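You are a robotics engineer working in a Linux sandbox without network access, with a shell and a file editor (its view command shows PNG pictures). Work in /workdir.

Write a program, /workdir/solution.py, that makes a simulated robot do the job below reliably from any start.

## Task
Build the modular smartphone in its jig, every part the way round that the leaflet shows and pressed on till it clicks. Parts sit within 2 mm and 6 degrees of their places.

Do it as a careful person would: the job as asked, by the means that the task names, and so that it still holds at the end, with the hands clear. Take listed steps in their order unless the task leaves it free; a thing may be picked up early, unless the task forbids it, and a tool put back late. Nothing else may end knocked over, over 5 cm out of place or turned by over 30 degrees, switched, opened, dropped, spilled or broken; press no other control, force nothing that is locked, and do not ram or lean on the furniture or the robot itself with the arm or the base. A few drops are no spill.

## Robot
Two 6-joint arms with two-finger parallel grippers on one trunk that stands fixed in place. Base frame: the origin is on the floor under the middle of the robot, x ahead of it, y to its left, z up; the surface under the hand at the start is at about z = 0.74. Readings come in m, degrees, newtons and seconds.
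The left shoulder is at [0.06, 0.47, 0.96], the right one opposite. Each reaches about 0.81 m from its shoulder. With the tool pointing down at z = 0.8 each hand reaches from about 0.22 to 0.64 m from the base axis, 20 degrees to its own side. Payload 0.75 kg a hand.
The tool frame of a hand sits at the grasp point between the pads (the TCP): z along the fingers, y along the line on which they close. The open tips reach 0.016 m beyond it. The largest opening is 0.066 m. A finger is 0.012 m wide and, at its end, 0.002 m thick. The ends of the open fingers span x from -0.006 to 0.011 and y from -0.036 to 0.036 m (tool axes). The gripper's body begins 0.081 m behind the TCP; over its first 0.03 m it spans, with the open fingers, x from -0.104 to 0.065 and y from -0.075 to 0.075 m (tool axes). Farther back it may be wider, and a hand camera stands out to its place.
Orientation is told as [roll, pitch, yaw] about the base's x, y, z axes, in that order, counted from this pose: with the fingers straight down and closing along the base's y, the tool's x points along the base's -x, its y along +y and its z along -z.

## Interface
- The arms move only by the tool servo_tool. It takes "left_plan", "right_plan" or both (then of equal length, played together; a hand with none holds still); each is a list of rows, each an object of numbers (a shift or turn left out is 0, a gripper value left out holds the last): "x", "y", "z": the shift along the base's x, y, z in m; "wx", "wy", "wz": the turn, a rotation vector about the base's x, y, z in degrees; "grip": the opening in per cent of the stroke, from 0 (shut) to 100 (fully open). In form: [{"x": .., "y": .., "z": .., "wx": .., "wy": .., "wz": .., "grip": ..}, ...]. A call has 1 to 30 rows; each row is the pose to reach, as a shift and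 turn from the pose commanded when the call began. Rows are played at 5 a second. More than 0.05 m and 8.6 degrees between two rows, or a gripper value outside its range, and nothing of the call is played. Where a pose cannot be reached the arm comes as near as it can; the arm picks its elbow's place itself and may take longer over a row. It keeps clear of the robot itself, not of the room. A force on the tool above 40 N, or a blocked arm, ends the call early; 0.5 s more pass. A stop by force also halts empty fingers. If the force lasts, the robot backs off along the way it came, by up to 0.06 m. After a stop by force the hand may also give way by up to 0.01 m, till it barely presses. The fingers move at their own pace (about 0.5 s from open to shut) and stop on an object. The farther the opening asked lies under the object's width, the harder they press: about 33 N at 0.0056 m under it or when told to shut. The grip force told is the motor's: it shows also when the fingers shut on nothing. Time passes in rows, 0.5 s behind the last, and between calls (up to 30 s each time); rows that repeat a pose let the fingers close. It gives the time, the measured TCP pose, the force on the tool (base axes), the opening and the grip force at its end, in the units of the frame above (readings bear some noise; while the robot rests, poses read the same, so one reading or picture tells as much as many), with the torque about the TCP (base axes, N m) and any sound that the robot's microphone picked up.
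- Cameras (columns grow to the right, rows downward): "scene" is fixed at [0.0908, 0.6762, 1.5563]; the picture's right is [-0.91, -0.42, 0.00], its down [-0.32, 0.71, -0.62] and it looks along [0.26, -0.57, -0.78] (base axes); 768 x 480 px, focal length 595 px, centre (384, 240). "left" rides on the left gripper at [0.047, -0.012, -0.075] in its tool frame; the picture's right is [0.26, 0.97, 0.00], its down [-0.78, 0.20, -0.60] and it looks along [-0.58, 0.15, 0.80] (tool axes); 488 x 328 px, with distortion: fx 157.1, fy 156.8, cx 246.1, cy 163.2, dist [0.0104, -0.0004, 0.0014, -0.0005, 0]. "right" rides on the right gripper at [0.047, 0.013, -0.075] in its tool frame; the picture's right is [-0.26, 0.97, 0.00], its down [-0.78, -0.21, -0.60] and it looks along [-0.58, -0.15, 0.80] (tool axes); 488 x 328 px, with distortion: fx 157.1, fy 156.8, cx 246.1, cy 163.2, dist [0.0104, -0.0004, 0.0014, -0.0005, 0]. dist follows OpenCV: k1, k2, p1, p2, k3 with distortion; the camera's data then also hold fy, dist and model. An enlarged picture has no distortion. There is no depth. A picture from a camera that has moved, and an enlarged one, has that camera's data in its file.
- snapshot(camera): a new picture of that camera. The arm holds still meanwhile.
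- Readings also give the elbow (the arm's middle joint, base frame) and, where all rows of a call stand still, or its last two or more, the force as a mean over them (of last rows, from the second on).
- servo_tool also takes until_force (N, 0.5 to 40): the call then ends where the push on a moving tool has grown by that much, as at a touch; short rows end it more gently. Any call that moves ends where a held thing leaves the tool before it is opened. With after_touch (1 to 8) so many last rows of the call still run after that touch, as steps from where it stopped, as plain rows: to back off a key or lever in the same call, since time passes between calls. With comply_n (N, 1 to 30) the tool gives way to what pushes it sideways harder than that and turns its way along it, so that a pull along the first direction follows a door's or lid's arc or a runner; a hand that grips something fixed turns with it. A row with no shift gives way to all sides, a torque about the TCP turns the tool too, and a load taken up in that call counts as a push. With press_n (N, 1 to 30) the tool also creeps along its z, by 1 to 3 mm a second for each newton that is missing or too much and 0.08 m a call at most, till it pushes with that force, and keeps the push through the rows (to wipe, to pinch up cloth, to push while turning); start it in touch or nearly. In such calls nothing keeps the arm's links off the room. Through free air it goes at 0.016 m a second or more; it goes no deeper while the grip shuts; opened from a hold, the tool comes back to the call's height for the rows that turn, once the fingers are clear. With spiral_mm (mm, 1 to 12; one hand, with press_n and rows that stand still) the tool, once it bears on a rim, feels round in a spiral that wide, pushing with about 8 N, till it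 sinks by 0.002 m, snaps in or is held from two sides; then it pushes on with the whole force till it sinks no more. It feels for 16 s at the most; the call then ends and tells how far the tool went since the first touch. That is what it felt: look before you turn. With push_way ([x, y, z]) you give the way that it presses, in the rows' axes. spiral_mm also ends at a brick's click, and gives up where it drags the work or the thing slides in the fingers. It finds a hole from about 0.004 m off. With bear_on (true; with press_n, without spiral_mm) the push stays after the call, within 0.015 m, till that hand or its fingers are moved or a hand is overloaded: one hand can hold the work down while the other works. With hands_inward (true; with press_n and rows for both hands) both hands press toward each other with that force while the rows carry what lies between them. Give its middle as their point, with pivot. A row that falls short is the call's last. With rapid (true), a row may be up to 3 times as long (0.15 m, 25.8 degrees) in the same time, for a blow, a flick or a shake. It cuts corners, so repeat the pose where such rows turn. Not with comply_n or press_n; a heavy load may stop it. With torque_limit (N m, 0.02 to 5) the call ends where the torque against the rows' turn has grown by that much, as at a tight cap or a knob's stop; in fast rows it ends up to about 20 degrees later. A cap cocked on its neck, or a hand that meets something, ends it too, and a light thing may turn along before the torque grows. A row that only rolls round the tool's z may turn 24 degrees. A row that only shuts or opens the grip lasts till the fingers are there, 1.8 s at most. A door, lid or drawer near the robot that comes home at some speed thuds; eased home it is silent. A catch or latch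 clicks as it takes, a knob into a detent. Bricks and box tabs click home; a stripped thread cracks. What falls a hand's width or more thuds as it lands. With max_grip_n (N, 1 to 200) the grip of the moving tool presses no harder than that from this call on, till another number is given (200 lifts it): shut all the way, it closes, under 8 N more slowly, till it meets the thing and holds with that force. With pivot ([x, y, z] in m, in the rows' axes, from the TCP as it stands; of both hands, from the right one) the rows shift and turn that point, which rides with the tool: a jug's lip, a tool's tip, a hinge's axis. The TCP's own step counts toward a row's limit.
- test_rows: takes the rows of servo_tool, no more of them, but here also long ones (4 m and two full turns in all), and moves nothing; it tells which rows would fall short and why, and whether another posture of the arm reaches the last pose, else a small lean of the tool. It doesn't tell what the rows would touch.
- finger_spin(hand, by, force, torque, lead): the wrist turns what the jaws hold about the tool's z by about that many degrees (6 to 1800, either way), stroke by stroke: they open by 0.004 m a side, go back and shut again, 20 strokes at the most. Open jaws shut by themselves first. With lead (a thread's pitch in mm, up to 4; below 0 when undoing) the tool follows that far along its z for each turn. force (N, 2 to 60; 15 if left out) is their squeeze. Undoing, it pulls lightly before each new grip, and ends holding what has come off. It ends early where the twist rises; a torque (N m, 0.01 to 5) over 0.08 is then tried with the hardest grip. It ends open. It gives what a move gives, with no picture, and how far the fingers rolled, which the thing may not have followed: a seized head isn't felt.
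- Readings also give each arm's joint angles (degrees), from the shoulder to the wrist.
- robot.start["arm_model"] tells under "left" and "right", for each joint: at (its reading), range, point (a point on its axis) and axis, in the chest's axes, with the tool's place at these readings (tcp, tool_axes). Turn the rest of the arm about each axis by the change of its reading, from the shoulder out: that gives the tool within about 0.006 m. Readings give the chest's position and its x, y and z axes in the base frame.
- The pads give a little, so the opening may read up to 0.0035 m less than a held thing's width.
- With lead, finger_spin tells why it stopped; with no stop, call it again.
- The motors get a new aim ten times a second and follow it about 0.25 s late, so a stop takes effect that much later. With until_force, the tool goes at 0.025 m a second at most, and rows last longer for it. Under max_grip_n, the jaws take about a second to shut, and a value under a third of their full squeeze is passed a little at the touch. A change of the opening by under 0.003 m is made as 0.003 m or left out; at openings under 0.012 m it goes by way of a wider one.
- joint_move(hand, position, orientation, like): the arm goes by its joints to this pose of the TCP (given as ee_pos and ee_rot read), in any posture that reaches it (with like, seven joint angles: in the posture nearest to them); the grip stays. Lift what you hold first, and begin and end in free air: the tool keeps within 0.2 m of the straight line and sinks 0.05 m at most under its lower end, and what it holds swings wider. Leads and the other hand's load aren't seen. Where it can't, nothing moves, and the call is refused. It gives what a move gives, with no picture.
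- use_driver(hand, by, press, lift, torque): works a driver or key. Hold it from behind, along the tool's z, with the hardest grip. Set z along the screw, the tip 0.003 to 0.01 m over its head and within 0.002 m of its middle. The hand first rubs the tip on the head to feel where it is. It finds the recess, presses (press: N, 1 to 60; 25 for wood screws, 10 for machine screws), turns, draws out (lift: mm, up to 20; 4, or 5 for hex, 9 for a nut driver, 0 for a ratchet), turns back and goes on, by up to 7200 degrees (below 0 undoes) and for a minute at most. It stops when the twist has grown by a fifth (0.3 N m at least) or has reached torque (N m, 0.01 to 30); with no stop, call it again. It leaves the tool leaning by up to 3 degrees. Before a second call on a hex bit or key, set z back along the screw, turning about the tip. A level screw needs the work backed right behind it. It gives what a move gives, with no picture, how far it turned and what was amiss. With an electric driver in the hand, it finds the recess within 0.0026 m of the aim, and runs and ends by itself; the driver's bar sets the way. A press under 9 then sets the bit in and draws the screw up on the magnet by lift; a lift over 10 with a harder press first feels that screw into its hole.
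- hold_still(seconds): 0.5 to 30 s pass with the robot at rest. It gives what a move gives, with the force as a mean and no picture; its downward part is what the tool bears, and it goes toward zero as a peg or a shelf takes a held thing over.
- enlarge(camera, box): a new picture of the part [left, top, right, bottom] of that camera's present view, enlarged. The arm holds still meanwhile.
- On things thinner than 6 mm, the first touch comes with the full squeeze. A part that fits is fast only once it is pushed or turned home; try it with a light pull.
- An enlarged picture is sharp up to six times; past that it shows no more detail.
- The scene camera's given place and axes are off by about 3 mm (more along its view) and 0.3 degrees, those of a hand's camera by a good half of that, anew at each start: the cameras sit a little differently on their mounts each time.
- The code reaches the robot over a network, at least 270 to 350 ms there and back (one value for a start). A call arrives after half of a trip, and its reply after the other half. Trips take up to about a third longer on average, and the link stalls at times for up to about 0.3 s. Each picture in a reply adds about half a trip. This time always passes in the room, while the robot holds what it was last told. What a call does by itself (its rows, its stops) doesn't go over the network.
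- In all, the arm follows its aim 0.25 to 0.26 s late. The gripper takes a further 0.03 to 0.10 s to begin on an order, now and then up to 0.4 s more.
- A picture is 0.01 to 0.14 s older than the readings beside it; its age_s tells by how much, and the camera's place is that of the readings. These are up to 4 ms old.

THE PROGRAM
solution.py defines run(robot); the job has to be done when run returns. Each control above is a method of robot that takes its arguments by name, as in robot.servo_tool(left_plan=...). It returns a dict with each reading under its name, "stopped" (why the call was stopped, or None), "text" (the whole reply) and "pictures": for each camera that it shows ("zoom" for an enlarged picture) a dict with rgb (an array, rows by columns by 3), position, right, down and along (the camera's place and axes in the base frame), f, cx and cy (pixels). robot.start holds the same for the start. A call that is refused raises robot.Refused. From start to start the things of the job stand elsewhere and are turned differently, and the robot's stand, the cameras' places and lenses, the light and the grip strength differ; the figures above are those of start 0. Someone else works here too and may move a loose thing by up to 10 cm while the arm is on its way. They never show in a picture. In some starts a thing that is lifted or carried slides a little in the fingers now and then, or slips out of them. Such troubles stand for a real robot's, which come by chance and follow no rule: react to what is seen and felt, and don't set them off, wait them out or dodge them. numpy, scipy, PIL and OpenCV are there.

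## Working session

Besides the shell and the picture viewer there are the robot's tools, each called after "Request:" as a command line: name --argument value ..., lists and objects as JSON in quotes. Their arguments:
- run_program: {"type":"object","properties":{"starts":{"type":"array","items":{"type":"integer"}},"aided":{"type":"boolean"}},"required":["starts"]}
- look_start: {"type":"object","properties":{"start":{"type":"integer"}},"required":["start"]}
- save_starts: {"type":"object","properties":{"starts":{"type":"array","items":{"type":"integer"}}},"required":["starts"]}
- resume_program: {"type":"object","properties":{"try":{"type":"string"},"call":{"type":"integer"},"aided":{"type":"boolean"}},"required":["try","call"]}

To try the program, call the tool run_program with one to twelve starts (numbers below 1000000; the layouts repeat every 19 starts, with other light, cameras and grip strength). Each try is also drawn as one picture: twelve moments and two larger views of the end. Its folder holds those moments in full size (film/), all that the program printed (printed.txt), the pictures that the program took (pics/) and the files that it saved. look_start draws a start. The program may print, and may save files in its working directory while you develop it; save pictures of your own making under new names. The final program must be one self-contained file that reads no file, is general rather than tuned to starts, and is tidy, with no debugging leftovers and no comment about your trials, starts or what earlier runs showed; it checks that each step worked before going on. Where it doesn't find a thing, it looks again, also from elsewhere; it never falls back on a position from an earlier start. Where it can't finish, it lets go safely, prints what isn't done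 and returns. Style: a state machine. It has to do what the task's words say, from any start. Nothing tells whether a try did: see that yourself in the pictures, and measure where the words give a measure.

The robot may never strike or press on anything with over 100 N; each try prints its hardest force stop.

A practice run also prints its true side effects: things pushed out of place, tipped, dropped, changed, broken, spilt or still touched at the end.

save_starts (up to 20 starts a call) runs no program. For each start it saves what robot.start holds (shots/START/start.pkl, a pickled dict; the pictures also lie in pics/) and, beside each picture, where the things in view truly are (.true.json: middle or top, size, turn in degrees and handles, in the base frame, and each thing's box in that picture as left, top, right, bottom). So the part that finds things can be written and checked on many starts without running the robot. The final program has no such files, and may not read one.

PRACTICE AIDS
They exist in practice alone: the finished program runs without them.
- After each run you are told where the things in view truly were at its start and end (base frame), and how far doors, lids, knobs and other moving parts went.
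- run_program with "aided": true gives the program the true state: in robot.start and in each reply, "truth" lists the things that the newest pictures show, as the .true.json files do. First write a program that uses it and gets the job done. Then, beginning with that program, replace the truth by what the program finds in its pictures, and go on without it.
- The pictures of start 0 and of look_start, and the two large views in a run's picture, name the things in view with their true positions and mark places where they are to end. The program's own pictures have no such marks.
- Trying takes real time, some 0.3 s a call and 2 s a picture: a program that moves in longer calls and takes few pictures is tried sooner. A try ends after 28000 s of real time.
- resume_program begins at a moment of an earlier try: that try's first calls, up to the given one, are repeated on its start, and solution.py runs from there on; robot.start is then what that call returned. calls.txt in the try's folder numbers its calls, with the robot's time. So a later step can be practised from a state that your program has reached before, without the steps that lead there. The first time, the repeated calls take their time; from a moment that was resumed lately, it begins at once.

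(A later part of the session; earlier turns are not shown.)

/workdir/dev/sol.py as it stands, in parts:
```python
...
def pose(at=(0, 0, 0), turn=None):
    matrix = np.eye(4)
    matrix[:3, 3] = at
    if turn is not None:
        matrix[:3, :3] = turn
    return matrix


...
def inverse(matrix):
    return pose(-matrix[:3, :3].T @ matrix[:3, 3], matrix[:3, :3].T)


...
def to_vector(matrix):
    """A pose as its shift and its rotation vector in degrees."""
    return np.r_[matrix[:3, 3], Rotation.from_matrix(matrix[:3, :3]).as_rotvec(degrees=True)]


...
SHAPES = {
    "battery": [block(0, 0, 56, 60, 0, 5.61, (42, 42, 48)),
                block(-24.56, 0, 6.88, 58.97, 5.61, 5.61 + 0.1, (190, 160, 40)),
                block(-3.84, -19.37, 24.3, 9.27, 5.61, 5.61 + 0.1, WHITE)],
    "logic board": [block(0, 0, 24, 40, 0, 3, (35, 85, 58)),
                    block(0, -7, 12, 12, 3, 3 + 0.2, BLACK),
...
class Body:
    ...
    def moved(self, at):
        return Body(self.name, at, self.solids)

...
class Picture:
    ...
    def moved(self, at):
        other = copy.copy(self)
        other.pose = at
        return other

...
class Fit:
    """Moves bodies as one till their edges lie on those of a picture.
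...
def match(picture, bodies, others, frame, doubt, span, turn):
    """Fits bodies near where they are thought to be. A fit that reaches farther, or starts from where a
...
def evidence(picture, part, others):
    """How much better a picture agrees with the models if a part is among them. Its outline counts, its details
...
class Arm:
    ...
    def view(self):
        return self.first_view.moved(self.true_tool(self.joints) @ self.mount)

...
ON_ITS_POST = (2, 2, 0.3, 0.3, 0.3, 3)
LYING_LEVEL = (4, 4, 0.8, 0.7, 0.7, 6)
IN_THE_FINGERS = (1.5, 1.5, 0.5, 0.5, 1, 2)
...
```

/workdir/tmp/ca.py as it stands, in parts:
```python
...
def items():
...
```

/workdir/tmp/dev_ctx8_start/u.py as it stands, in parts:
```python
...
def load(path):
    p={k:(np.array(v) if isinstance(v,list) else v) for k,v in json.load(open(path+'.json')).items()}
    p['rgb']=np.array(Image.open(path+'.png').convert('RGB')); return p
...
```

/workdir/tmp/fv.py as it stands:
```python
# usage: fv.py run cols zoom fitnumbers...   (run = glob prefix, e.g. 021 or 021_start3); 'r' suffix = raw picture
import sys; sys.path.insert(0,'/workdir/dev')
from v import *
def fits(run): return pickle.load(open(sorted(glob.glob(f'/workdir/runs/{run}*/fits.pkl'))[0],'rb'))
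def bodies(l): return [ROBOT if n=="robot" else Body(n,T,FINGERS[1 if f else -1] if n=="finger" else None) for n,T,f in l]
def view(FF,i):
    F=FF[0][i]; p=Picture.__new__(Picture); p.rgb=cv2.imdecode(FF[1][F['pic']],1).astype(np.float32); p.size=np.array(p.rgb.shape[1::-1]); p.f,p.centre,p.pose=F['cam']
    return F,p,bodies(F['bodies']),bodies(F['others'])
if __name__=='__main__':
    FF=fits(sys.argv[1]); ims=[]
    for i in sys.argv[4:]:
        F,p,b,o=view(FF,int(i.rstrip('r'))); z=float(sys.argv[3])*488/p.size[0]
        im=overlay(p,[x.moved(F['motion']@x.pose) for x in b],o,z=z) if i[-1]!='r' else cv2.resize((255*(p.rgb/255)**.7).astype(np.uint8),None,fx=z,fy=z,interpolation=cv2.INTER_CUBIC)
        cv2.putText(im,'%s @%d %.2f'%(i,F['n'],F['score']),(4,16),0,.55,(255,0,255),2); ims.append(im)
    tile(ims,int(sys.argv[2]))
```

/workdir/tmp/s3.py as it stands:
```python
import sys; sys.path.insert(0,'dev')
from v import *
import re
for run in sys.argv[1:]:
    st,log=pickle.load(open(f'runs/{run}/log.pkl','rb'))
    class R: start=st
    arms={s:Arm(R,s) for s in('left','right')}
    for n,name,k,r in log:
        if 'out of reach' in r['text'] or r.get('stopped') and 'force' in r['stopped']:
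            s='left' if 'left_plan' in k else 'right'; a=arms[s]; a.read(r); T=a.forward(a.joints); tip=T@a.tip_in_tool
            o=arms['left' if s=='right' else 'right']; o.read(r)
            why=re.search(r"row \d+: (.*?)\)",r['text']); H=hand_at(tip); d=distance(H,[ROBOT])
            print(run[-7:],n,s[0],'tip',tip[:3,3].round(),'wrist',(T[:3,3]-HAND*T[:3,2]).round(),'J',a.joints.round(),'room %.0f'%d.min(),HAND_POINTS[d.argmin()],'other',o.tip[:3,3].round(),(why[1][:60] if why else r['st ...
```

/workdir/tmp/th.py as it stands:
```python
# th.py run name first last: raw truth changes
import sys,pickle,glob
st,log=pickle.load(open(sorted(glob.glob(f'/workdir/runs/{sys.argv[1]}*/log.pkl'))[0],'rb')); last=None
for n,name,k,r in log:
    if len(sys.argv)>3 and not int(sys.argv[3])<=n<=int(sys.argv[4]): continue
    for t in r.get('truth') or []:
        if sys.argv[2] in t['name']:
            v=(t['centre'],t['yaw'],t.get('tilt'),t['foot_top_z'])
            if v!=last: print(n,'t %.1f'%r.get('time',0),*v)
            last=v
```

View /workdir/runs/032_start40/film.png

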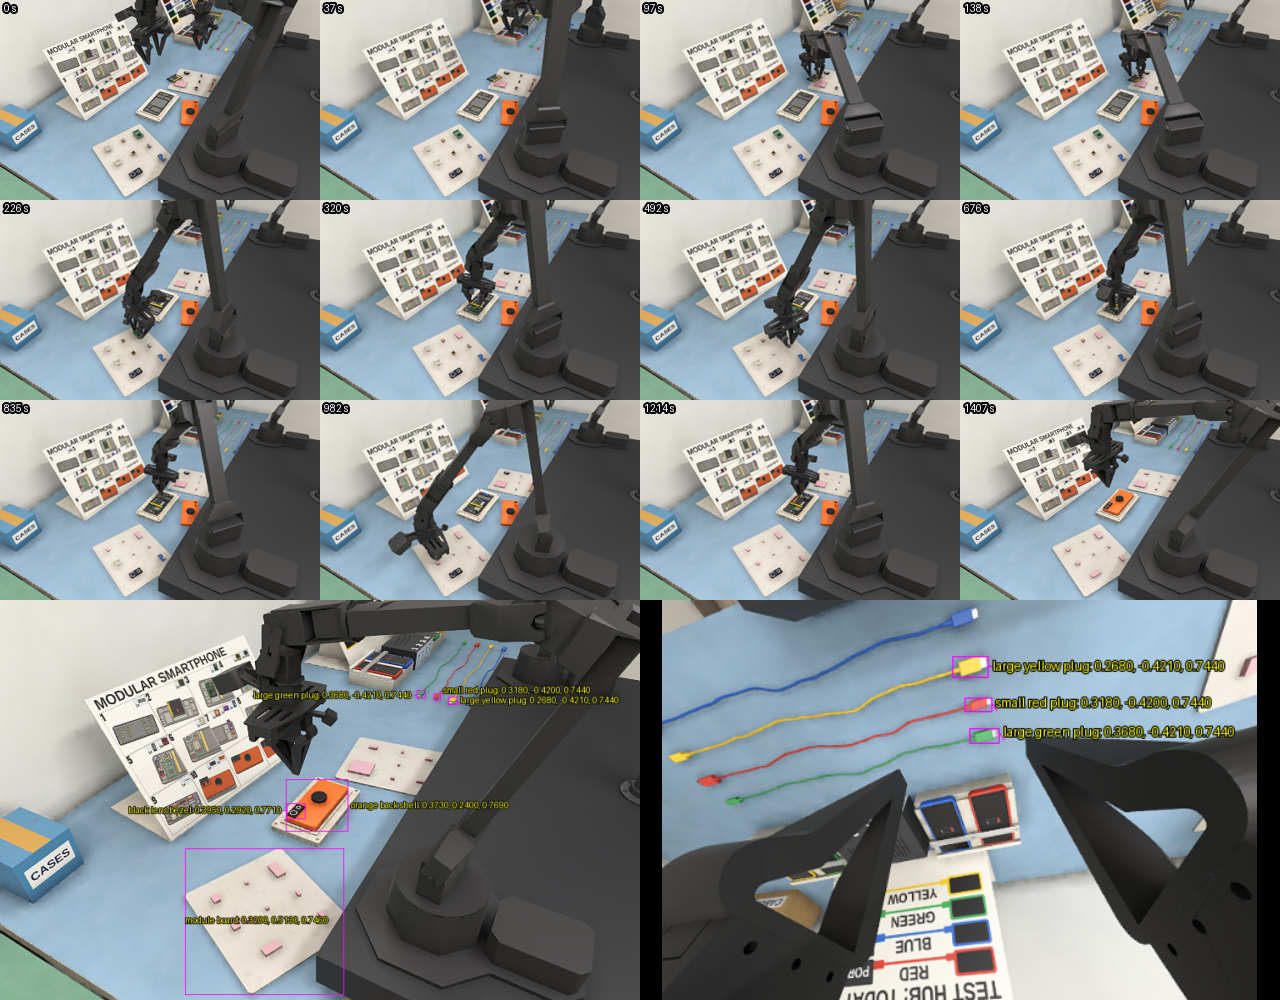

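```bash
cd /workdir; cat tmp/lg.py; grep -n "TROUBLE" runs/032_*/log.txt | cut -c1-150; grep -n -B22 -A3 "TROUBLE" runs/032_start20/log.txt | grep -v "fit#" | cut -c1-170
```

```text
# lg.py run first last [fits]: compact log
import sys,re,glob
f=sorted(glob.glob(f'/workdir/runs/{sys.argv[1]}*/log.txt'))[0]; a,b=int(sys.argv[2]),int(sys.argv[3]); lvl=int(sys.argv[4]) if len(sys.argv)>4 else 0; n=0
for l in open(f):
    m=re.search(r'@(\d+)',l) or re.search(r'!! (\d+)',l)
    if m: n=int(m[1])
    if a<=n<=b:
        if l.startswith('      fit') and lvl<2: continue
        if re.match(r'    [LR] ',l) and lvl<1: continue
        print(re.sub(r' +',' ',l.rstrip())[:190])
runs/032_start20/log.txt:575:   TROUBLE the fingers didn't close on the part
runs/032_start28/log.txt:147:   TROUBLE the arm falls short
runs/032_start28/log.txt:193:   TROUBLE the arm falls short
runs/032_start28/log.txt:242:   TROUBLE the arm falls short
runs/032_start29/log.txt:145:   TROUBLE stopped in row 9 (left hand): the held thing left the tool; the commanded pose is now the measured one
runs/032_start30/log.txt:408:   TROUBLE the part doesn't come down in its place
runs/032_start32/log.txt:897:   TROUBLE stopped in row 4 (right hand): the held thing left the tool; the commanded pose is now the measured one
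runs/032_start40/log.txt:4:   TROUBLE the arm falls short
runs/032_start40/log.txt:111:   TROUBLE stopped in row 14 (left hand): the held thing left the tool; the commanded pose is now the measured one
runs/032_start40/log.txt:221:   TROUBLE stopped in row 6 (left hand): the held thing left the tool; the commanded pose is now the measured one
runs/032_start46/log.txt:684:   TROUBLE stopped in row 5 (right hand): the held thing left the tool; the commanded pose is now the measured one
553-    L travel @286 (1) [ 2.22 -0.59  1.38 -0.13 -0.36  0.21] Fz 0.7 open 0.0 r 433
556-    L settle @289 (2) [ 1.43 -0.72  1.5  -0.12  0.14  0.37] Fz -0.7 open 0.0 r 432
557-    L land @290 (1) [ 0.2   0.02 -0.23  0.09  0.6   0.36] Fz 3.8 open 0.0 r 431
558-   !! 291 None ['heard: snap']
559-    L press @292 (2) [447.86 282.95 764.77] Fz -0.6 open 0.0 r 430
560-== plan ['chip shield'] @293 t=616
561-== advance ['chip shield'] @293 t=616
562-== plan ['vibration module'] @293 t=616
563-   route left tilt 0 width 11.0 + 9 cost 0.3 seat  from [512.59 537.26 752.  ] yaw -71 tilt 0
564-== pick ['vibration module'] @293 t=616
565-    L travel @294 (1) [-2.12 -0.66  0.01 -0.12  0.33 -0.14] Fz -0.7 open 19.9 r 455
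570-    L settle @297 (1) [ 0.06 -0.48 -0.82 -0.2   0.75 -0.08] Fz -1.1 open 19.9 r 457
573-    L settle @301 (3) [-0.61  0.59 -0.6   0.18  0.36  0.13] Fz -0.7 open 19.9 r 457
574-    L grip @302 (1) [511.82 537.68 752.82] Fz -0.0 open 6.3 r 457
575:   TROUBLE the fingers didn't close on the part
576-== recover ['vibration module'] @302 t=634
577-== find ['vibration module'] @303 t=638
578-    L travel @304 (1) [ 1.6  -0.66  2.78  0.21 -0.08 -0.27] Fz -0.1 open 66.1 r 459
```

```bash
cd /workdir; python tmp/lg.py 032_start20 294 320 2 | awk '!/fit#/ || NR<14' | head -50; python tmp/th.py 032_start20 "vibration module" 290 330 | head -20
```

```text
 L travel @294 (1) [-2.12 -0.66 0.01 -0.12 0.33 -0.14] Fz -0.7 open 19.9 r 455
 fit#354 @295 left board 0.94 [-1.34 -1.06 -0.71 -0.21 0.03 0.01]
 fit#355 @295 left board 0.94 [-1.34 -1.06 -0.71 -0.21 0.03 0.01]
 fit#356 @296 vibration module 0.76 [-0.01 0.1 -0.03 0. -0.02 1.39]
 fit#357 @296 vibration module 0.77 [-0.01 0.1 -0.03 0. -0.02 1.36]
 L settle @297 (1) [ 0.06 -0.48 -0.82 -0.2 0.75 -0.08] Fz -1.1 open 19.9 r 457
 fit#358 @298 vibration module 0.77 [ 0.34 0.04 -0.04 -0.01 0.01 -0.54]
 fit#359 @298 vibration module 0.77 [ 0.34 0.03 -0.04 -0.01 0.01 -0.46]
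 L settle @301 (3) [-0.61 0.59 -0.6 0.18 0.36 0.13] Fz -0.7 open 19.9 r 457
 L grip @302 (1) [511.82 537.68 752.82] Fz -0.0 open 6.3 r 457
 TROUBLE the fingers didn't close on the part
== recover ['vibration module'] @302 t=634
== find ['vibration module'] @303 t=638
 L travel @304 (1) [ 1.6 -0.66 2.78 0.21 -0.08 -0.27] Fz -0.1 open 66.1 r 459
 L travel @307 (1) [-2.56 0.75 -1.22 -0.04 0.22 0.01] Fz 0.0 open 66.1 r 455
 L travel @310 (1) [ 1.44 0.66 0.55 -0. -0.09 0.31] Fz -0.4 open 66.1 r 452
 L travel @313 (1) [-0.41 -0.13 -0.53 0.02 -0.03 0.32] Fz 0.3 open 66.1 r 447
 L travel @316 (1) [-3.46 0.22 -2.77 -0.07 0.29 -0.1 ] Fz -0.4 open 66.1 r 458
 L travel @319 (1) [ 3.87 0.29 3.12 0.04 -0.37 -0.18] Fz -0.1 open 66.1 r 462
290 t 608.8 [0.52, 0.539, 0.754] -71.0 0 [0.752, 0.756]
299 t 627.9 [0.519, 0.539, 0.755] -71.0 10 [0.752, 0.758]
300 t 630.1 [0.514, 0.537, 0.751] -69.0 72 [0.745, 0.757]
301 t 632.2 [0.512, 0.536, 0.75] -69.0 90 [0.745, 0.756]
302 t 633.8 [0.518, 0.538, 0.751] -71.0 77 [0.745, 0.757]
303 t 638.5 [0.517, 0.538, 0.751] -70.0 62 [0.745, 0.757]
330 t 703.5 [0.518, 0.537, 0.751] -73.0 61 [0.745, 0.758]
```

```bash
cd /workdir; python tmp/fv.py 032_start20 2 1.6 354 356 358 358r; python - <<'EOF'
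import sys; sys.path.insert(0,'dev')
from v import *
st,log=pickle.load(open('runs/032_start20/log.pkl','rb'))
for n,name,k,r in log:
    if 297<=n<=302 and name=='servo_tool':
        print(n,len(k['left_plan']),{a:round(b*(1000 if a in 'xyz' else 1),1) for a,b in k['left_plan'][-1].items()},1e3*np.array(r['left_ee_pos']),r['left_ee_rot'],r['left_wrist_force'])
        if n==299:
            for row in k['left_plan']: print('    ',[round(b*(1000 if a in 'xyz' else 1),1) for a,b in row.items()])
EOF
```

```text
297 13 {'x': 1.1, 'y': -0.1, 'z': -20.7, 'wx': -0.1, 'wy': 0.2, 'wz': 1.5} [521.2 534.8 779.2] [-2.8, -0.5, -65.3] [-2.6, -0.3, -1.1]
299 8 {'x': 1.0, 'y': 0.5, 'z': -9.1, 'wx': 0.2, 'wy': -0.7, 'wz': -0.1} [526.  535.7 772.4] [-1.5, -0.8, -65.4] [2.1, 0.7, -0.4]
     [-2.3, -0.3, -6.5, -0.1, 0.9, -0.0]
     [-2.3, -0.2, -8.8, -0.0, 0.7, -0.1]
     [-2.2, -0.0, -11.2, 0.0, 0.5, -0.1]
     [-2.2, 0.1, -13.5, 0.1, 0.3, -0.1]
     [-2.2, 0.3, -15.8, 0.2, 0.2, -0.1]
     [-2.2, 0.3, -15.8, 0.2, 0.2, -0.1]
     [-2.2, 0.3, -15.8, 0.2, 0.2, -0.1]
     [1.0, 0.5, -9.1, 0.2, -0.7, -0.1]
300 7 {'x': -2.5, 'y': -0.2, 'z': -1.4, 'wx': 0.0, 'wy': 0.3, 'wz': -0.1} [524.1 535.6 771.5] [-1.4, -0.8, -65.4] [1.1, 0.6, 0.2]
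301 6 {'x': -1.0, 'y': -0.1, 'z': -0.7, 'wx': -0.0, 'wy': 0.4, 'wz': -0.0} [520.7 535.9 769.3] [-2.3, -0.3, -65.6] [0.9, 0.0, -0.7]
302 3 {'x': 0.0, 'y': 0.0, 'z': 0.0, 'wx': 0.0, 'wy': 0.0, 'wz': 0.0, 'grip': 7.6} [520.2 535.6 769.2] [-2.3, -0.3, -65.6] [0.0, -0.2, -0.5]
```

View /workdir/tmp/a.png

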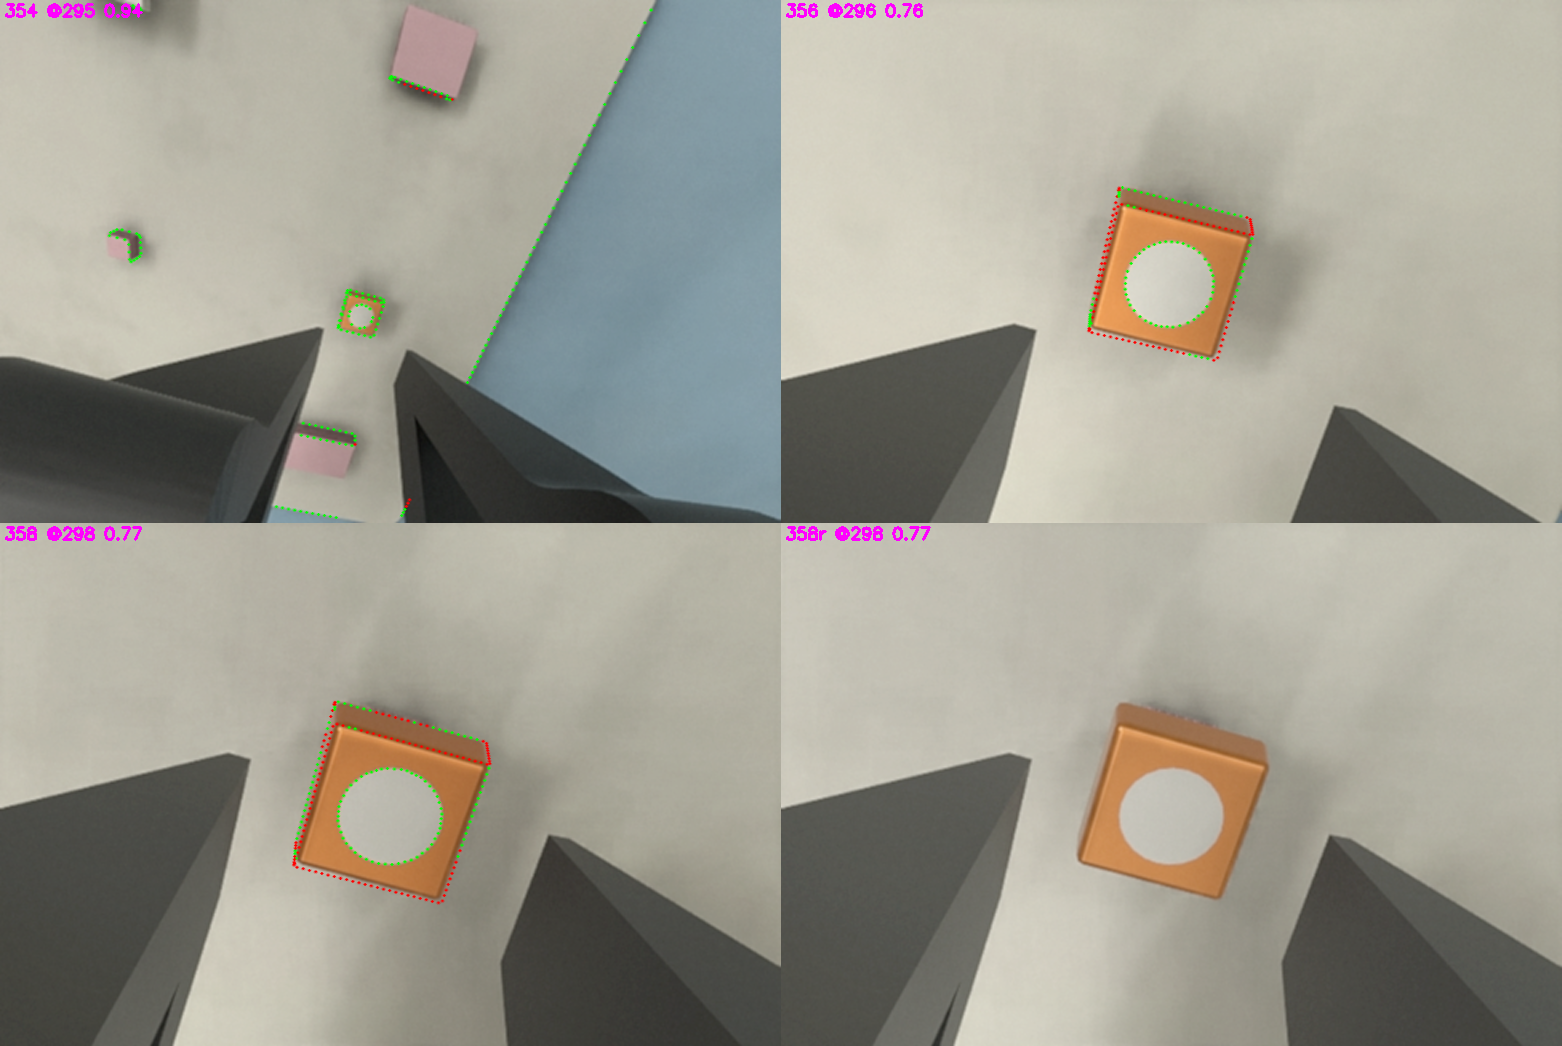

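```bash
cd /workdir; cat > tmp/ds.py <<'EOF'
import sys,re,glob,pickle,numpy as np
E=[];K=[]
for d in sorted(sum([glob.glob(f'/workdir/runs/{r}*/log.pkl') for r in sys.argv[1:]],[])):
    st,log=pickle.load(open(d,'rb')); L={n:r for n,_,_,r in log}; prev=None
    for l in open(d[:-3]+'txt'):
        if l.startswith('=='): state=l.split()[1]; name=l.split("'")[1] if "'" in l else ''
        m=re.match(r'    ([LR]) settle @(\d+) \((\d+)\)',l)
        if m: prev=m
        if state=='pick' and re.match(r'    [LR] grip',l):
            s='left' if prev[1]=='L' else 'right'; n,k=int(prev[2]),int(prev[3]); K.append(k)
            P=np.array([L[i][s+'_ee_pos'] for i in range(n-k+1,n+1)])*1e3
            e=np.linalg.norm((P-P[-1])[:,:2],axis=1).max(); E.append(e)
            if e>3.5: print(d.split('/')[-2],n,name,(P-P[-1]).round(1).tolist())
print(len(E),np.percentile(E,[50,75,90,97,100]).round(1),np.bincount(K))
EOF
python tmp/ds.py 032 029 | cut -c1-200
```

```text
029_start33 167 silver camera [[2.4, -2.7, 0.7], [0.0, 0.0, 0.0]]
029_start33 424 headphone module [[4.6, 1.9, 2.4], [2.5, 1.8, 2.6], [1.0, 0.5, 1.5], [0.0, 0.0, 0.0]]
029_start33 563 speaker [[-0.2, -0.4, 1.3], [-0.8, -0.9, -2.2], [3.2, 1.9, 1.6], [0.0, 0.0, 0.0]]
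029_start36 700 flex strip [[0.1, 0.8, 1.0], [0.2, 0.8, 0.9], [0.7, 1.6, 1.2], [2.4, 2.7, 1.4], [0.0, 0.0, 0.0]]
032_start19 342 headphone module [[1.8, 2.0, 2.5], [3.5, 3.7, 2.0], [0.0, 0.0, 0.0]]
032_start20 301 vibration module [[5.3, -0.2, 3.1], [3.4, -0.3, 2.2], [0.0, 0.0, 0.0]]
032_start23 132 silver camera [[2.7, -2.4, 2.7], [-0.1, 0.0, 0.4], [-0.4, 0.5, -1.1], [1.2, -0.8, 2.8], [-1.3, 1.7, -5.2], [0.7, -1.0, 0.7], [-0.3, 1.7, -2.5], [0.0, 0.0, 0.0]]
032_start28 106 battery [[2.3, -2.9, 5.3], [1.3, -2.3, 4.9], [0.8, -1.8, 4.6], [0.8, -1.6, 4.5], [0.5, -1.3, 4.4], [0.6, -1.2, 4.3], [0.9, -1.6, 4.6], [2.0, -2.2, 4.7], [1.1, -0.9, 4.7], [1.3, -1.2, 4
032_start28 218 gold camera [[-1.8, 0.3, -1.9], [0.8, -0.3, 0.3], [4.4, 0.4, 1.6], [-2.2, 0.8, -1.7], [0.0, 0.0, 0.0]]
032_start32 138 silver camera [[1.8, -3.5, 4.6], [0.0, 0.0, 0.0]]
032_start38 262 chip shield [[4.8, 0.0, 1.5], [0.0, 0.0, 0.0]]
032_start38 578 back shell [[0.1, 0.2, 1.7], [-2.8, 3.2, -0.9], [0.6, -0.8, 1.8], [-1.3, 1.3, -0.6], [0.0, 0.0, 0.0]]
032_start40 150 silver camera [[-0.8, -2.2, 2.1], [0.5, -4.5, 1.4], [0.0, 0.0, 0.0]]
032_start46 100 logic board [[3.7, -0.7, 4.4], [-1.8, 0.0, -1.6], [0.0, 0.0, 0.0]]
032_start46 360 chip shield [[-3.2, -0.2, -3.2], [0.1, -0.8, 2.1], [-4.2, 0.2, -1.2], [0.0, 0.0, 0.0]]
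032_start46 492 socket board [[1.2, -1.6, 1.6], [2.1, -0.7, 0.2], [3.2, -1.7, 1.7], [0.2, -0.2, -0.9], [1.8, -1.4, 3.4], [0.0, 0.0, 0.0]]
343 [1.  1.9 2.7 3.7 5.3] [  0 125 100  52  31  19   7   5   1   0   1   1   0   0   0   0   0   0
   1]
```

```bash
cd /workdir; python tmp/s3.py 032_start28 032_start40 | cut -c1-220; python tmp/lg.py 032_start28 0 130 0 | cut -c1-200
```

```text
start28 33 l tip [500.  -4. 765.] wrist [482.  45. 974.] J [-45.  80.  18.  -6.  69.  10.] room 240 [ 20. -72. -95.] other [ 304. -444.  980.] joint 2 at its end (1 is at the shoulder
start28 43 l tip [500.  -2. 748.] wrist [480.  47. 957.] J [-45.  80.  20.  -6.  66.  10.] room 240 [ 20. -72. -95.] other [ 304. -444.  980.] joint 2 at its end (1 is at the shoulder
start28 61 l tip [501.  -6. 753.] wrist [479.  44. 961.] J [-45.  80.  19.  -6.  66.  10.] room 240 [ 20. -72. -95.] other [ 304. -444.  980.] joint 2 at its end (1 is at the shoulder
start40 1 l tip [ 284.  131. 1045.] wrist [ 287.  131. 1261.] J [-56.  21.  66.  -0.  93. -56.] room 253 [-18. -52. -50.] other [284.  17. 940.] the arm would meet the other arm; short by 0.021 m and 1.0 d
== survey ['battery'] @0 t=0
== plan ['battery'] @20 t=70
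 route left tilt 8 width 56.0 + 9 cost 1.5 seat from [491.48 25.92 754.57] yaw 35 tilt 0
== pick ['battery'] @20 t=70
== find ['battery'] @25 t=87
== plan ['battery'] @28 t=93
 route left tilt 14 width 56.0 + 9 cost 2.6 seat from [500.73 -1.92 743.98] yaw 33 tilt 3
== pick ['battery'] @28 t=93
 !! 33 None ['left hand out of reach, approached as far as the arm can: row 12 (row 12: joint 2 at its end (1 is at the shoulder); short by 0.003 m and 1.0 degrees)']
 TROUBLE the arm falls short
== recover ['battery'] @33 t=110
== find ['battery'] @34 t=114
== plan ['battery'] @37 t=119
 route left tilt 15 width 56.0 + 9 cost 2.7 seat from [500.6 -2.99 744.3 ] yaw 33 tilt 3
== pick ['battery'] @37 t=119
 !! 43 None ['left hand out of reach, approached as far as the arm can: row 1 (row 1: joint 2 at its end (1 is at the shoulder); short by 0.007 m and 1.0 degrees)']
 TROUBLE the arm falls short
== recover ['battery'] @43 t=138
== find ['battery'] @44 t=143
== plan ['battery'] @47 t=148
 route left tilt 14 width 56.0 + 6 cost 2.9 seat from [500.79 -3.3 744.48] yaw 33 tilt 2
== pick ['battery'] @47 t=148
 !! 61 None ['left hand out of reach, approached as far as the arm can: row 4 (row 4: joint 2 at its end (1 is at the shoulder); short by 0.004 m and 0.0 degrees)']
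 TROUBLE the arm falls short
== recover ['battery'] @61 t=183
== survey ['battery'] @62 t=188
== plan ['battery'] @78 t=241
 route left tilt 16 width 56.0 + 6 cost 3.3 seat from [501.7 -3.72 744.51] yaw 34 tilt 0
== pick ['battery'] @78 t=241
== set_down ['battery'] @109 t=311
== release ['battery'] @120 t=330
== inspect ['battery'] @122 t=336
 in seat [-0.11 -0.43 0.1 0.26 0.12 0.31]
== plan ['battery'] @125 t=338
== press ['battery'] @125 t=338
```

```bash
cd /workdir; python tmp/lg.py 032_start28 79 112 1 | cut -c1-120; python - <<'EOF'
import pickle,numpy as np
st,log=pickle.load(open('runs/032_start28/log.pkl','rb'))
for n,name,k,r in log:
    if 88<=n<=107 and name=='servo_tool': print(n,np.round(1e3*np.array(r['left_ee_pos']),1),r['left_wrist_force'],r['left_joint angles'][1],r['left_grip_width'],[ (t['centre'],t.get('tilt')) for t in r.get('truth',[]) if 'battery' in t['name']])
EOF
n=$(grep -B3 "TROUBLE" runs/032_start30/log.txt | grep -o "@[0-9]*" | tail -1 | tr -d @); python tmp/lg.py 032_start30 $((n-48)) $((n+2)) 2 | cut -c1-110 | awk '!/fit#/ || !(c++%2)'
```

```text
 R travel @80 (2) [-0.67 -0.27 0.27 -0.48 -0.45 -0.16] Fz 0.7 open 65.9 r 241
 L travel @82 (2) [-2.61 3.21 -3.76 0.58 0.47 -0.03] Fz -1.3 open 62.2 r 646
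 L settle @87 (3) [ 0.3 -0.14 0.79 0.56 -0.32 -0.2 ] Fz -0.8 open 62.2 r 650
 L settle @106 (18) [-0.58 0.49 -1.3 -0.56 0.48 0.27] Fz 1.8 open 62.2 r 649
 L grip @107 (1) [500.37 -4.92 747. ] Fz 1.1 open 55.1 r 647
== set_down ['battery'] @109 t=311
 L travel @110 (1) [-2.21 -3.63 -2.46 -0.04 -0.57 -0.23] Fz 0.4 open 55.1 r 495
89 [501.5  -4.3 770.3] [6.4, -6.5, 1.9] 63.8 0.0622 [([0.497, 0.0, 0.748], 0)]
90 [500.5  -3.7 769.9] [1.7, -1.9, 0.8] 64.4 0.0622 [([0.497, 0.0, 0.748], 0)]
91 [500.   -3.2 769.6] [1.9, -1.4, 1.5] 64.4 0.0622 [([0.497, 0.0, 0.748], 0)]
92 [500.   -3.  769.5] [1.5, -0.7, 1.7] 64.6 0.0622 [([0.497, 0.0, 0.748], 0)]
93 [499.7  -2.7 769.4] [-1.8, 1.4, 2.5] 64.5 0.0622 [([0.497, 0.0, 0.748], 0)]
94 [499.8  -2.6 769.3] [4.6, -5.4, 4.4] 64.5 0.0622 [([0.497, 0.0, 0.748], 0)]
95 [500.1  -3.  769.6] [-1.4, 2.0, 0.8] 65.2 0.0622 [([0.497, 0.0, 0.748], 0)]
96 [501.2  -3.6 769.7] [5.4, -4.5, 4.4] 64.3 0.0622 [([0.497, 0.0, 0.748], 0)]
97 [500.3  -2.3 769.7] [-4.1, 3.5, 1.4] 64.4 0.0622 [([0.497, 0.0, 0.748], 0)]
98 [500.5  -2.6 769.4] [-3.1, 4.3, 4.7] 64.9 0.0618 [([0.498, 0.0, 0.748], 0)]
99 [500.6  -2.8 769.3] [-3.8, 4.1, 5.1] 65.5 0.0618 [([0.498, 0.0, 0.748], 0)]
100 [500.7  -3.5 768.9] [-2.7, 3.1, 4.7] 66.0 0.0618 [([0.498, 0.0, 0.748], 0)]
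101 [500.6  -2.4 768.9] [-4.9, 4.9, 2.8] 66.3 0.0622 [([0.498, 0.0, 0.748], 0)]
102 [ 4.987e+02 -7.000e-01  7.644e+02] [-5.7, 5.5, 0.8] 66.9 0.0622 [([0.498, 0.0, 0.748], 0)]
103 [499.3  -1.7 764.3] [4.4, -3.6, 4.8] 67.7 0.0622 [([0.498, 0.0, 0.748], 0)]
104 [498.8  -2.1 764.6] [2.3, -2.5, 1.5] 67.7 0.0622 [([0.498, 0.0, 0.748], 0)]
105 [499.2  -1.6 765. ] [4.9, -4.1, 5.8] 64.4 0.0622 [([0.498, -0.001, 0.748], 0)]
106 [499.2  -1.4 765. ] [1.1, 0.6, 1.8] 64.2 0.0622 [([0.498, -0.001, 0.748], 0)]
107 [497.6  -0.8 765.3] [-6.2, 5.3, 1.4] 64.3 0.0551 [([0.496, 0.0, 0.748], 0)]
 L settle @213 (2) [ 1.23 -0.32 0.19 -0.08 -0.23 -0.24] Fz 0.0 open 25.1 r 330
 L grip @214 (1) [382.24 400.2 753.89] Fz -0.4 open 14.7 r 330
 fit#214 @216 earpiece 0.84 [ 0.58 0.06 0.16 -0.01 0.88 0.29]
== set_down ['earpiece'] @216 t=456
 L travel @217 (1) [-0.44 3.4 -0.55 0.21 0.28 0.21] Fz -1.4 open 14.7 r 457
 fit#216 @218 jig 0.72 [ 0.3 0.37 0.54 -0.03 0.02 -0.01]
 fit#218 @219 earpiece 0.72 [ 0.01 -0. 0.04 -0.01 0.54 0.07]
 L settle @220 (1) [ 0.72 0.07 -0.69 0.24 0.19 -0.28] Fz -0.8 open 14.7 r 459
 fit#220 @221 jig 0.72 [-0.9 0.43 0.01 0.01 0.03 -0.02]
 fit#222 @222 earpiece 0.79 [-0. 0.01 0.07 -0.01 0.63 0.01]
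 L land @223 (1) [-0.21 -2.06 -1.3 -0.17 -0.03 0.1 ] Fz 4.5 open 14.7 r 460
 L land @225 (1) [-0.51 -2.07 -1.44 0.23 0.27 -0.01] Fz 3.8 open 14.7 r 459
 L land @227 (1) [ 1.35 -3.28 0.23 -0.28 -0.22 -0.09] Fz 5.7 open 14.7 r 462
 L land @229 (1) [ 0.27 -2.27 -0.72 0.03 -0.13 -0.1 ] Fz 6.4 open 14.7 r 460
 L ease_off @230 (1) [466.9 255.68 760.22] Fz 0.5 open 14.7 r 460
 fit#224 @231 jig 0.75 [ 1.02 -0.54 -0.16 -0. 0.01 0.05]
 fit#226 @232 earpiece 0.74 [-0.08 -0.02 0.17 0. 0.53 0.24]
 L land @234 (1) [-1.17 -2.08 -0.15 0.06 0.45 0.28] Fz 5.6 open 14.7 r 458
 L land @236 (1) [ 0.69 -1.06 0.89 -0.15 -0.13 0.11] Fz 7.9 open 14.7 r 460
 L land @238 (1) [-1.1 -1.76 -0.6 0.06 0.47 -0.02] Fz 4.7 open 14.7 r 458
 L land @240 (1) [ 1.06 -0.86 0.38 -0.27 -1.12 -0.35] Fz 8.2 open 14.7 r 460
 L ease_off @241 (1) [467.51 257.6 761.07] Fz -0.1 open 14.7 r 460
 fit#228 @242 jig 0.81 [-1.99 1.02 -0.47 0.04 0.16 0.06]
 fit#230 @243 earpiece 0.82 [-0.02 0.03 0.09 -0. 0.5 -0.01]
 L land @245 (1) [ 0.68 -0.01 1.55 -0.19 0.03 0.14] Fz 7.5 open 14.7 r 459
 L land @247 (1) [0.07 0.36 0.27 0.11 0.42 0.12] Fz 5.7 open 14.7 r 458
 L land @249 (1) [ 0.6 -0.6 0.03 0.22 1.12 0.09] Fz 4.5 open 14.7 r 459
 L ease_off @250 (1) [466.46 258.78 762.13] Fz -0.7 open 14.7 r 458
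 fit#232 @251 jig 0.81 [ 1.02 -0.18 0.1 0.01 0.08 -0.02]
 fit#234 @252 earpiece 0.81 [ 0.01 0.01 -0.13 -0.02 -0.09 0.1 ]
 L land @254 (1) [-0.33 -0.34 0.17 -0.19 0.41 0.14] Fz 4.5 open 14.7 r 458
 L ease_off @255 (1) [464.67 259.35 762.19] Fz -0.4 open 14.7 r 456
 fit#236 @256 jig 0.78 [ 0.83 -0.49 0.18 -0.06 0.03 -0.06]
 fit#238 @257 earpiece 0.80 [ 0.03 -0.01 -0.08 -0.02 -0.11 -0.07]
 L land @259 (1) [ 0.24 0.18 -0.04 -0.14 -0.03 0. ] Fz 5.0 open 14.7 r 458
 L land @261 (1) [-0.23 -0.25 -0.52 -0.24 0.17 0.19] Fz 4.9 open 14.7 r 458
 TROUBLE the part doesn't come down in its place
== recover ['earpiece'] @262 t=545
== put_aside ['earpiece'] @263 t=548
== set_down ['earpiece'] @263 t=548
```

```bash
cd /workdir; python tmp/th.py 032_start30 "earpiece" 214 300 | cut -c1-90 | head -40; python tmp/fv.py 032_start30 2 1.6 220 222 224 226 228 230
```

```text
214 t 452.9 [0.389, 0.4, 0.755] -83.0 0 [0.752, 0.757]
215 t 456.1 [0.389, 0.4, 0.773] -83.0 1 [0.771, 0.776]
217 t 460.7 [0.473, 0.261, 0.785] -90.0 1 [0.782, 0.787]
218 t 0.0 [0.473, 0.26, 0.785] -90.0 1 [0.782, 0.787]
219 t 0.0 [0.473, 0.26, 0.785] -90.0 1 [0.782, 0.788]
220 t 465.2 [0.474, 0.258, 0.769] -90.0 1 [0.767, 0.772]
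221 t 0.0 [0.475, 0.257, 0.769] -90.0 1 [0.767, 0.772]
223 t 469.3 [0.473, 0.256, 0.762] -90.0 2 [0.759, 0.764]
224 t 471.5 [0.476, 0.257, 0.769] -90.0 2 [0.766, 0.771]
225 t 474.3 [0.472, 0.257, 0.762] -90.0 2 [0.759, 0.764]
226 t 476.3 [0.473, 0.257, 0.766] -90.0 2 [0.763, 0.769]
227 t 479.1 [0.474, 0.255, 0.763] -90.0 2 [0.76, 0.765]
228 t 481.2 [0.473, 0.257, 0.767] -90.0 2 [0.765, 0.77]
229 t 484.0 [0.473, 0.257, 0.762] -90.0 2 [0.759, 0.765]
230 t 485.2 [0.473, 0.256, 0.762] -90.0 2 [0.759, 0.765]
233 t 488.4 [0.475, 0.254, 0.766] -90.0 2 [0.763, 0.769]
234 t 491.3 [0.473, 0.256, 0.762] -90.0 2 [0.759, 0.764]
235 t 493.3 [0.475, 0.256, 0.767] -90.0 3 [0.764, 0.77]
236 t 496.1 [0.474, 0.257, 0.763] -90.0 2 [0.76, 0.765]
237 t 498.1 [0.475, 0.255, 0.768] -90.0 3 [0.765, 0.771]
238 t 501.0 [0.473, 0.257, 0.762] -90.0 2 [0.759, 0.764]
239 t 503.0 [0.474, 0.256, 0.766] -90.0 2 [0.763, 0.769]
240 t 505.8 [0.475, 0.258, 0.762] -90.0 3 [0.759, 0.765]
241 t 507.0 [0.475, 0.258, 0.763] -90.0 3 [0.76, 0.765]
242 t 0.0 [0.476, 0.257, 0.763] -90.0 3 [0.76, 0.766]
244 t 510.2 [0.472, 0.257, 0.766] -90.0 3 [0.763, 0.769]
245 t 513.0 [0.472, 0.259, 0.763] -90.0 3 [0.76, 0.766]
246 t 515.0 [0.471, 0.258, 0.767] -89.0 3 [0.764, 0.769]
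247 t 517.9 [0.471, 0.26, 0.763] -90.0 3 [0.76, 0.766]
248 t 519.9 [0.473, 0.259, 0.769] -89.0 3 [0.766, 0.772]
249 t 522.7 [0.472, 0.259, 0.763] -90.0 2 [0.76, 0.766]
250 t 523.9 [0.471, 0.26, 0.763] -90.0 2 [0.761, 0.766]
251 t 0.0 [0.472, 0.259, 0.763] -90.0 2 [0.761, 0.766]
253 t 527.3 [0.473, 0.259, 0.767] -89.0 3 [0.764, 0.77]
254 t 530.1 [0.472, 0.259, 0.763] -90.0 3 [0.76, 0.766]
255 t 531.3 [0.471, 0.26, 0.763] -90.0 2 [0.761, 0.766]
258 t 534.7 [0.474, 0.258, 0.767] -90.0 3 [0.764, 0.77]
259 t 537.5 [0.473, 0.259, 0.763] -90.0 3 [0.76, 0.766]
260 t 539.7 [0.475, 0.258, 0.767] -90.0 3 [0.765, 0.77]
261 t 542.5 [0.473, 0.259, 0.763] -90.0 3 [0.76, 0.765]
```

View /workdir/tmp/a.png

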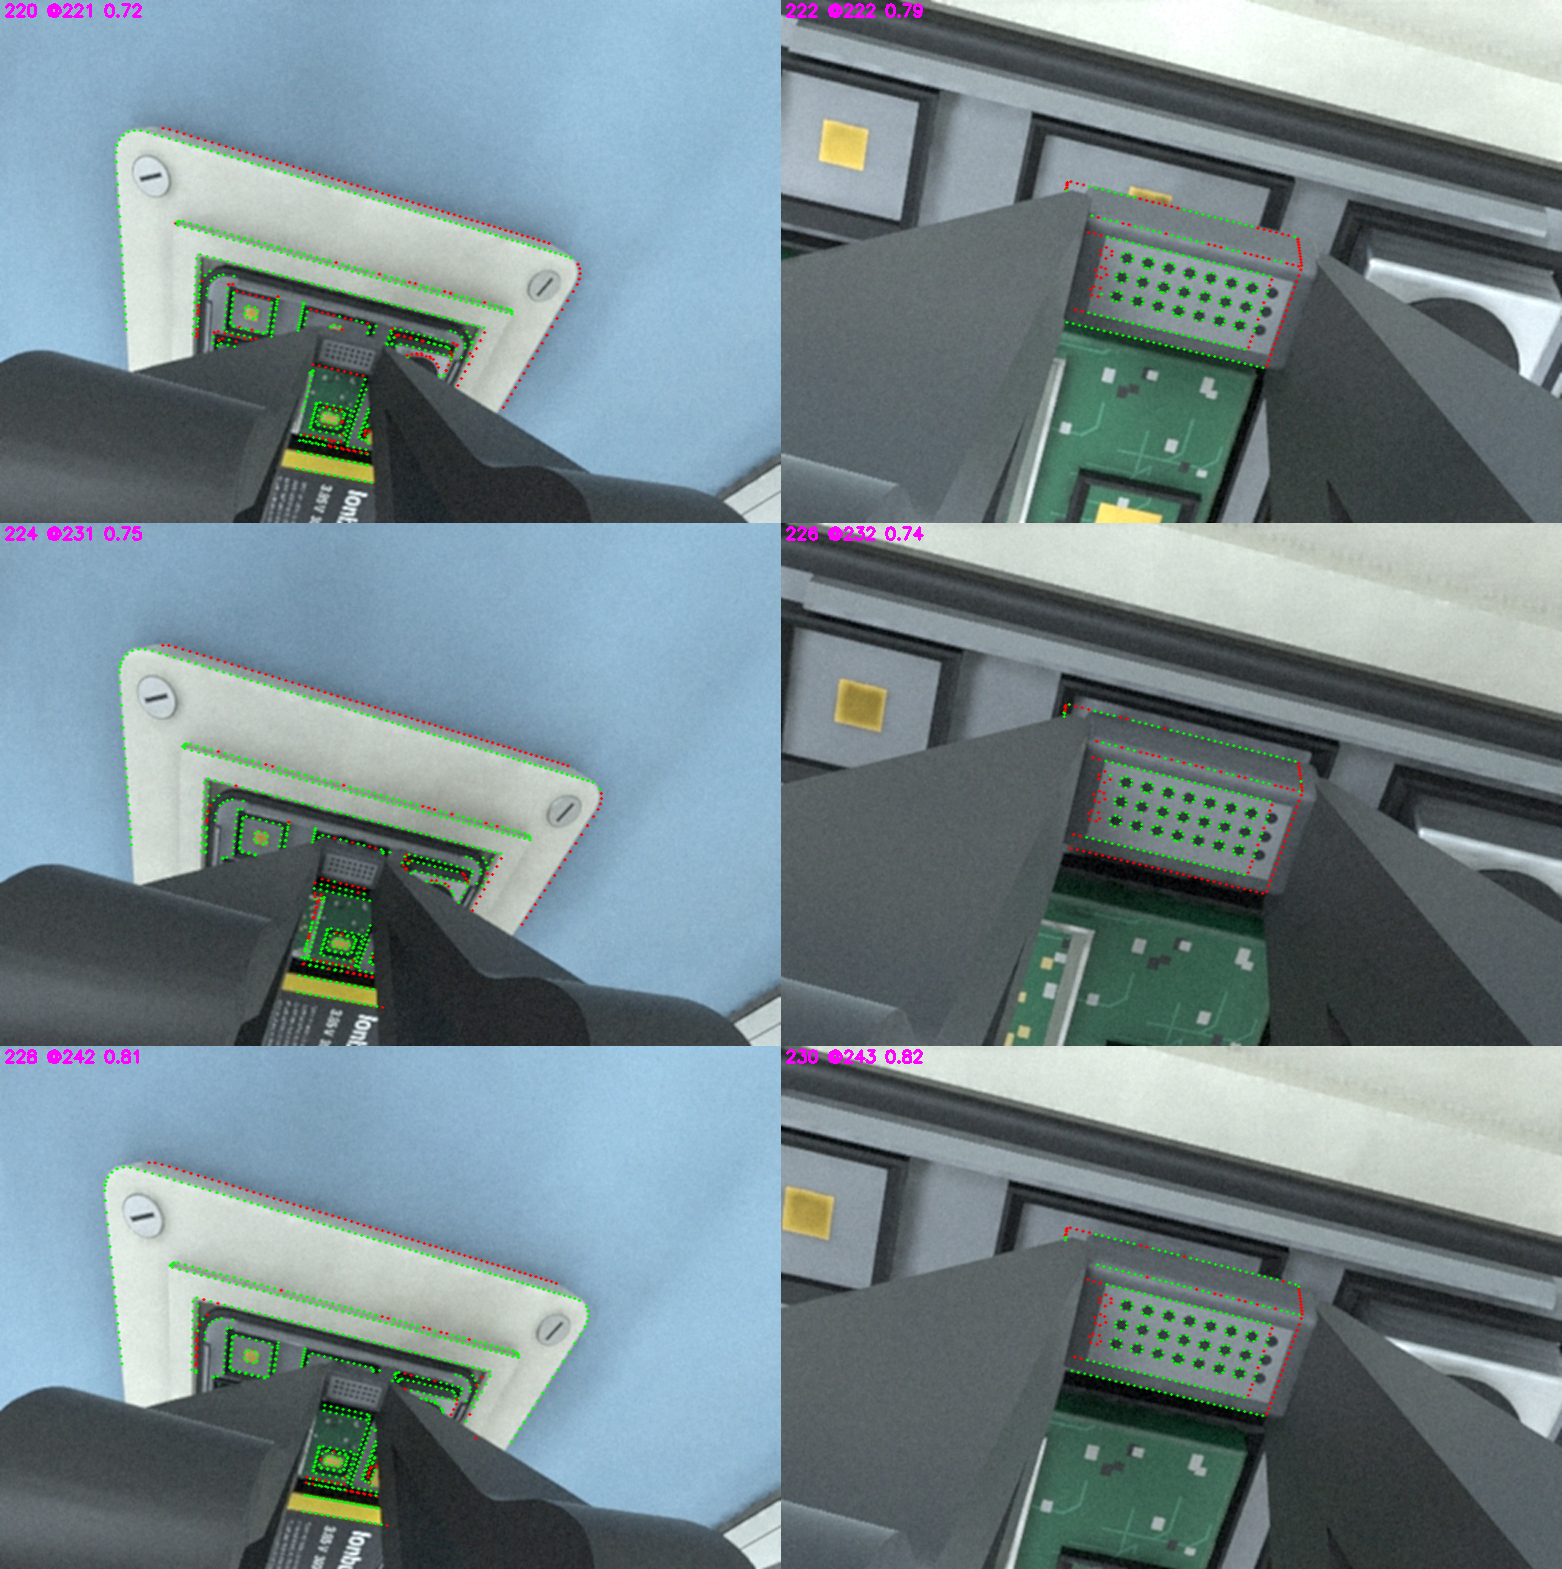

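```bash
cd /workdir/tmp; cat > ea.py <<'EOF'
from fv import *
import sol
full=SHAPES['earpiece']; R=[]
for run in sys.argv[1:]:
    FF=fits(run)
    for i,F in enumerate(FF[0]):
        if tuple(F['reaches'])!=(4,3,2) or F['bodies'][0][0]!='earpiece': continue
        F,p,b,o=view(FF,i)
        kind={IN_THE_FINGERS:'hold',ON_ITS_POST:'post',LYING_LEVEL:'level'}.get(tuple(F['doubt']),'?')
        if kind=='?': continue
        # reference: best of the three periods with holes
        ref=max((Fit(p,b,o,F['frame'],np.array(F['doubt'])*1.0,(8,4,3,2),b[0].pose@pose((0,dy,0))@inverse(b[0].pose)) for dy in (0,-.7,.7,-1.4,1.4)),key=lambda f:f.score)
        old=match(p,b,o,F['frame'],F['doubt'],6,8)
        b2=[Body('earpiece',b[0].pose,full[:2])]
        new=match(p,b2,o,F['frame'],F['doubt'],6,8)
        d=lambda f: to_vector(inverse(ref.motion@b[0].pose)@f.motion@b[0].pose)
        R.append((kind,ref.score,old.score,new.score,*d(old),*d(new),evidence(p,b2[0].moved(new.motion@b[0].pose),o)))
for kind in('post','hold','level'):
    a=np.array([r[1:] for r in R if r[0]==kind]); print(kind,len(a),'scores med',np.median(a[:,:3],0),'min',a[:,:3].min(0),'ev',np.percentile(a[:,-1],[0,10,50]))
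    for nm,x in(('old',a[:,3:9]),('new',a[:,9:15])): print('  ',nm,'mean',x.mean(0),'sd',x.std(0),'max',np.abs(x).max(0))
EOF
python ea.py 032_start19 032_start20 032_start23 032_start24 032_start28 032_start29 032_start30 032_start32 032_start35 032_start38 032_start40 032_start46 029_start36
```

```text
post 26 scores med [0.95 0.95 0.92] min [0.85 0.85 0.77] ev [1.43 1.59 2.09]
   old mean [-0. -0.  0.  0. -0.  0.] sd [0. 0. 0. 0. 0. 0.] max [0.   0.   0.01 0.   0.   0.  ]
   new mean [-0.06  0.    0.01  0.   -0.01 -0.05] sd [0.05 0.01 0.02 0.01 0.01 0.07] max [0.13 0.04 0.05 0.03 0.03 0.18]
hold 73 scores med [0.91 0.87 0.81] min [0.43 0.62 0.43] ev [-0.41  0.06  0.63]
   old mean [ 0.01 -0.41 -0.02 -0.01 -0.01  0.  ] sd [0.24 0.64 0.05 0.02 0.07 0.02] max [1.45 1.44 0.19 0.07 0.48 0.06]
   new mean [-0.03 -0.38  0.03 -0.03  0.11 -0.01] sd [0.23 0.67 0.1  0.09 0.26 0.04] max [1.43 1.65 0.27 0.44 0.95 0.17]
level 18 scores med [0.91 0.92 0.87] min [0.41 0.77 0.65] ev [1.22 1.32 1.5 ]
   old mean [ 0.09 -0.   -0.    0.01  0.01  0.02] sd [0.34 0.02 0.1  0.02 0.08 0.06] max [1.47 0.08 0.3  0.07 0.32 0.21]
   new mean [-0.01  0.01  0.18  0.01 -0.05  0.04] sd [0.37 0.06 0.24 0.05 0.14 0.15] max [1.43 0.2  0.82 0.14 0.37 0.31]
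```

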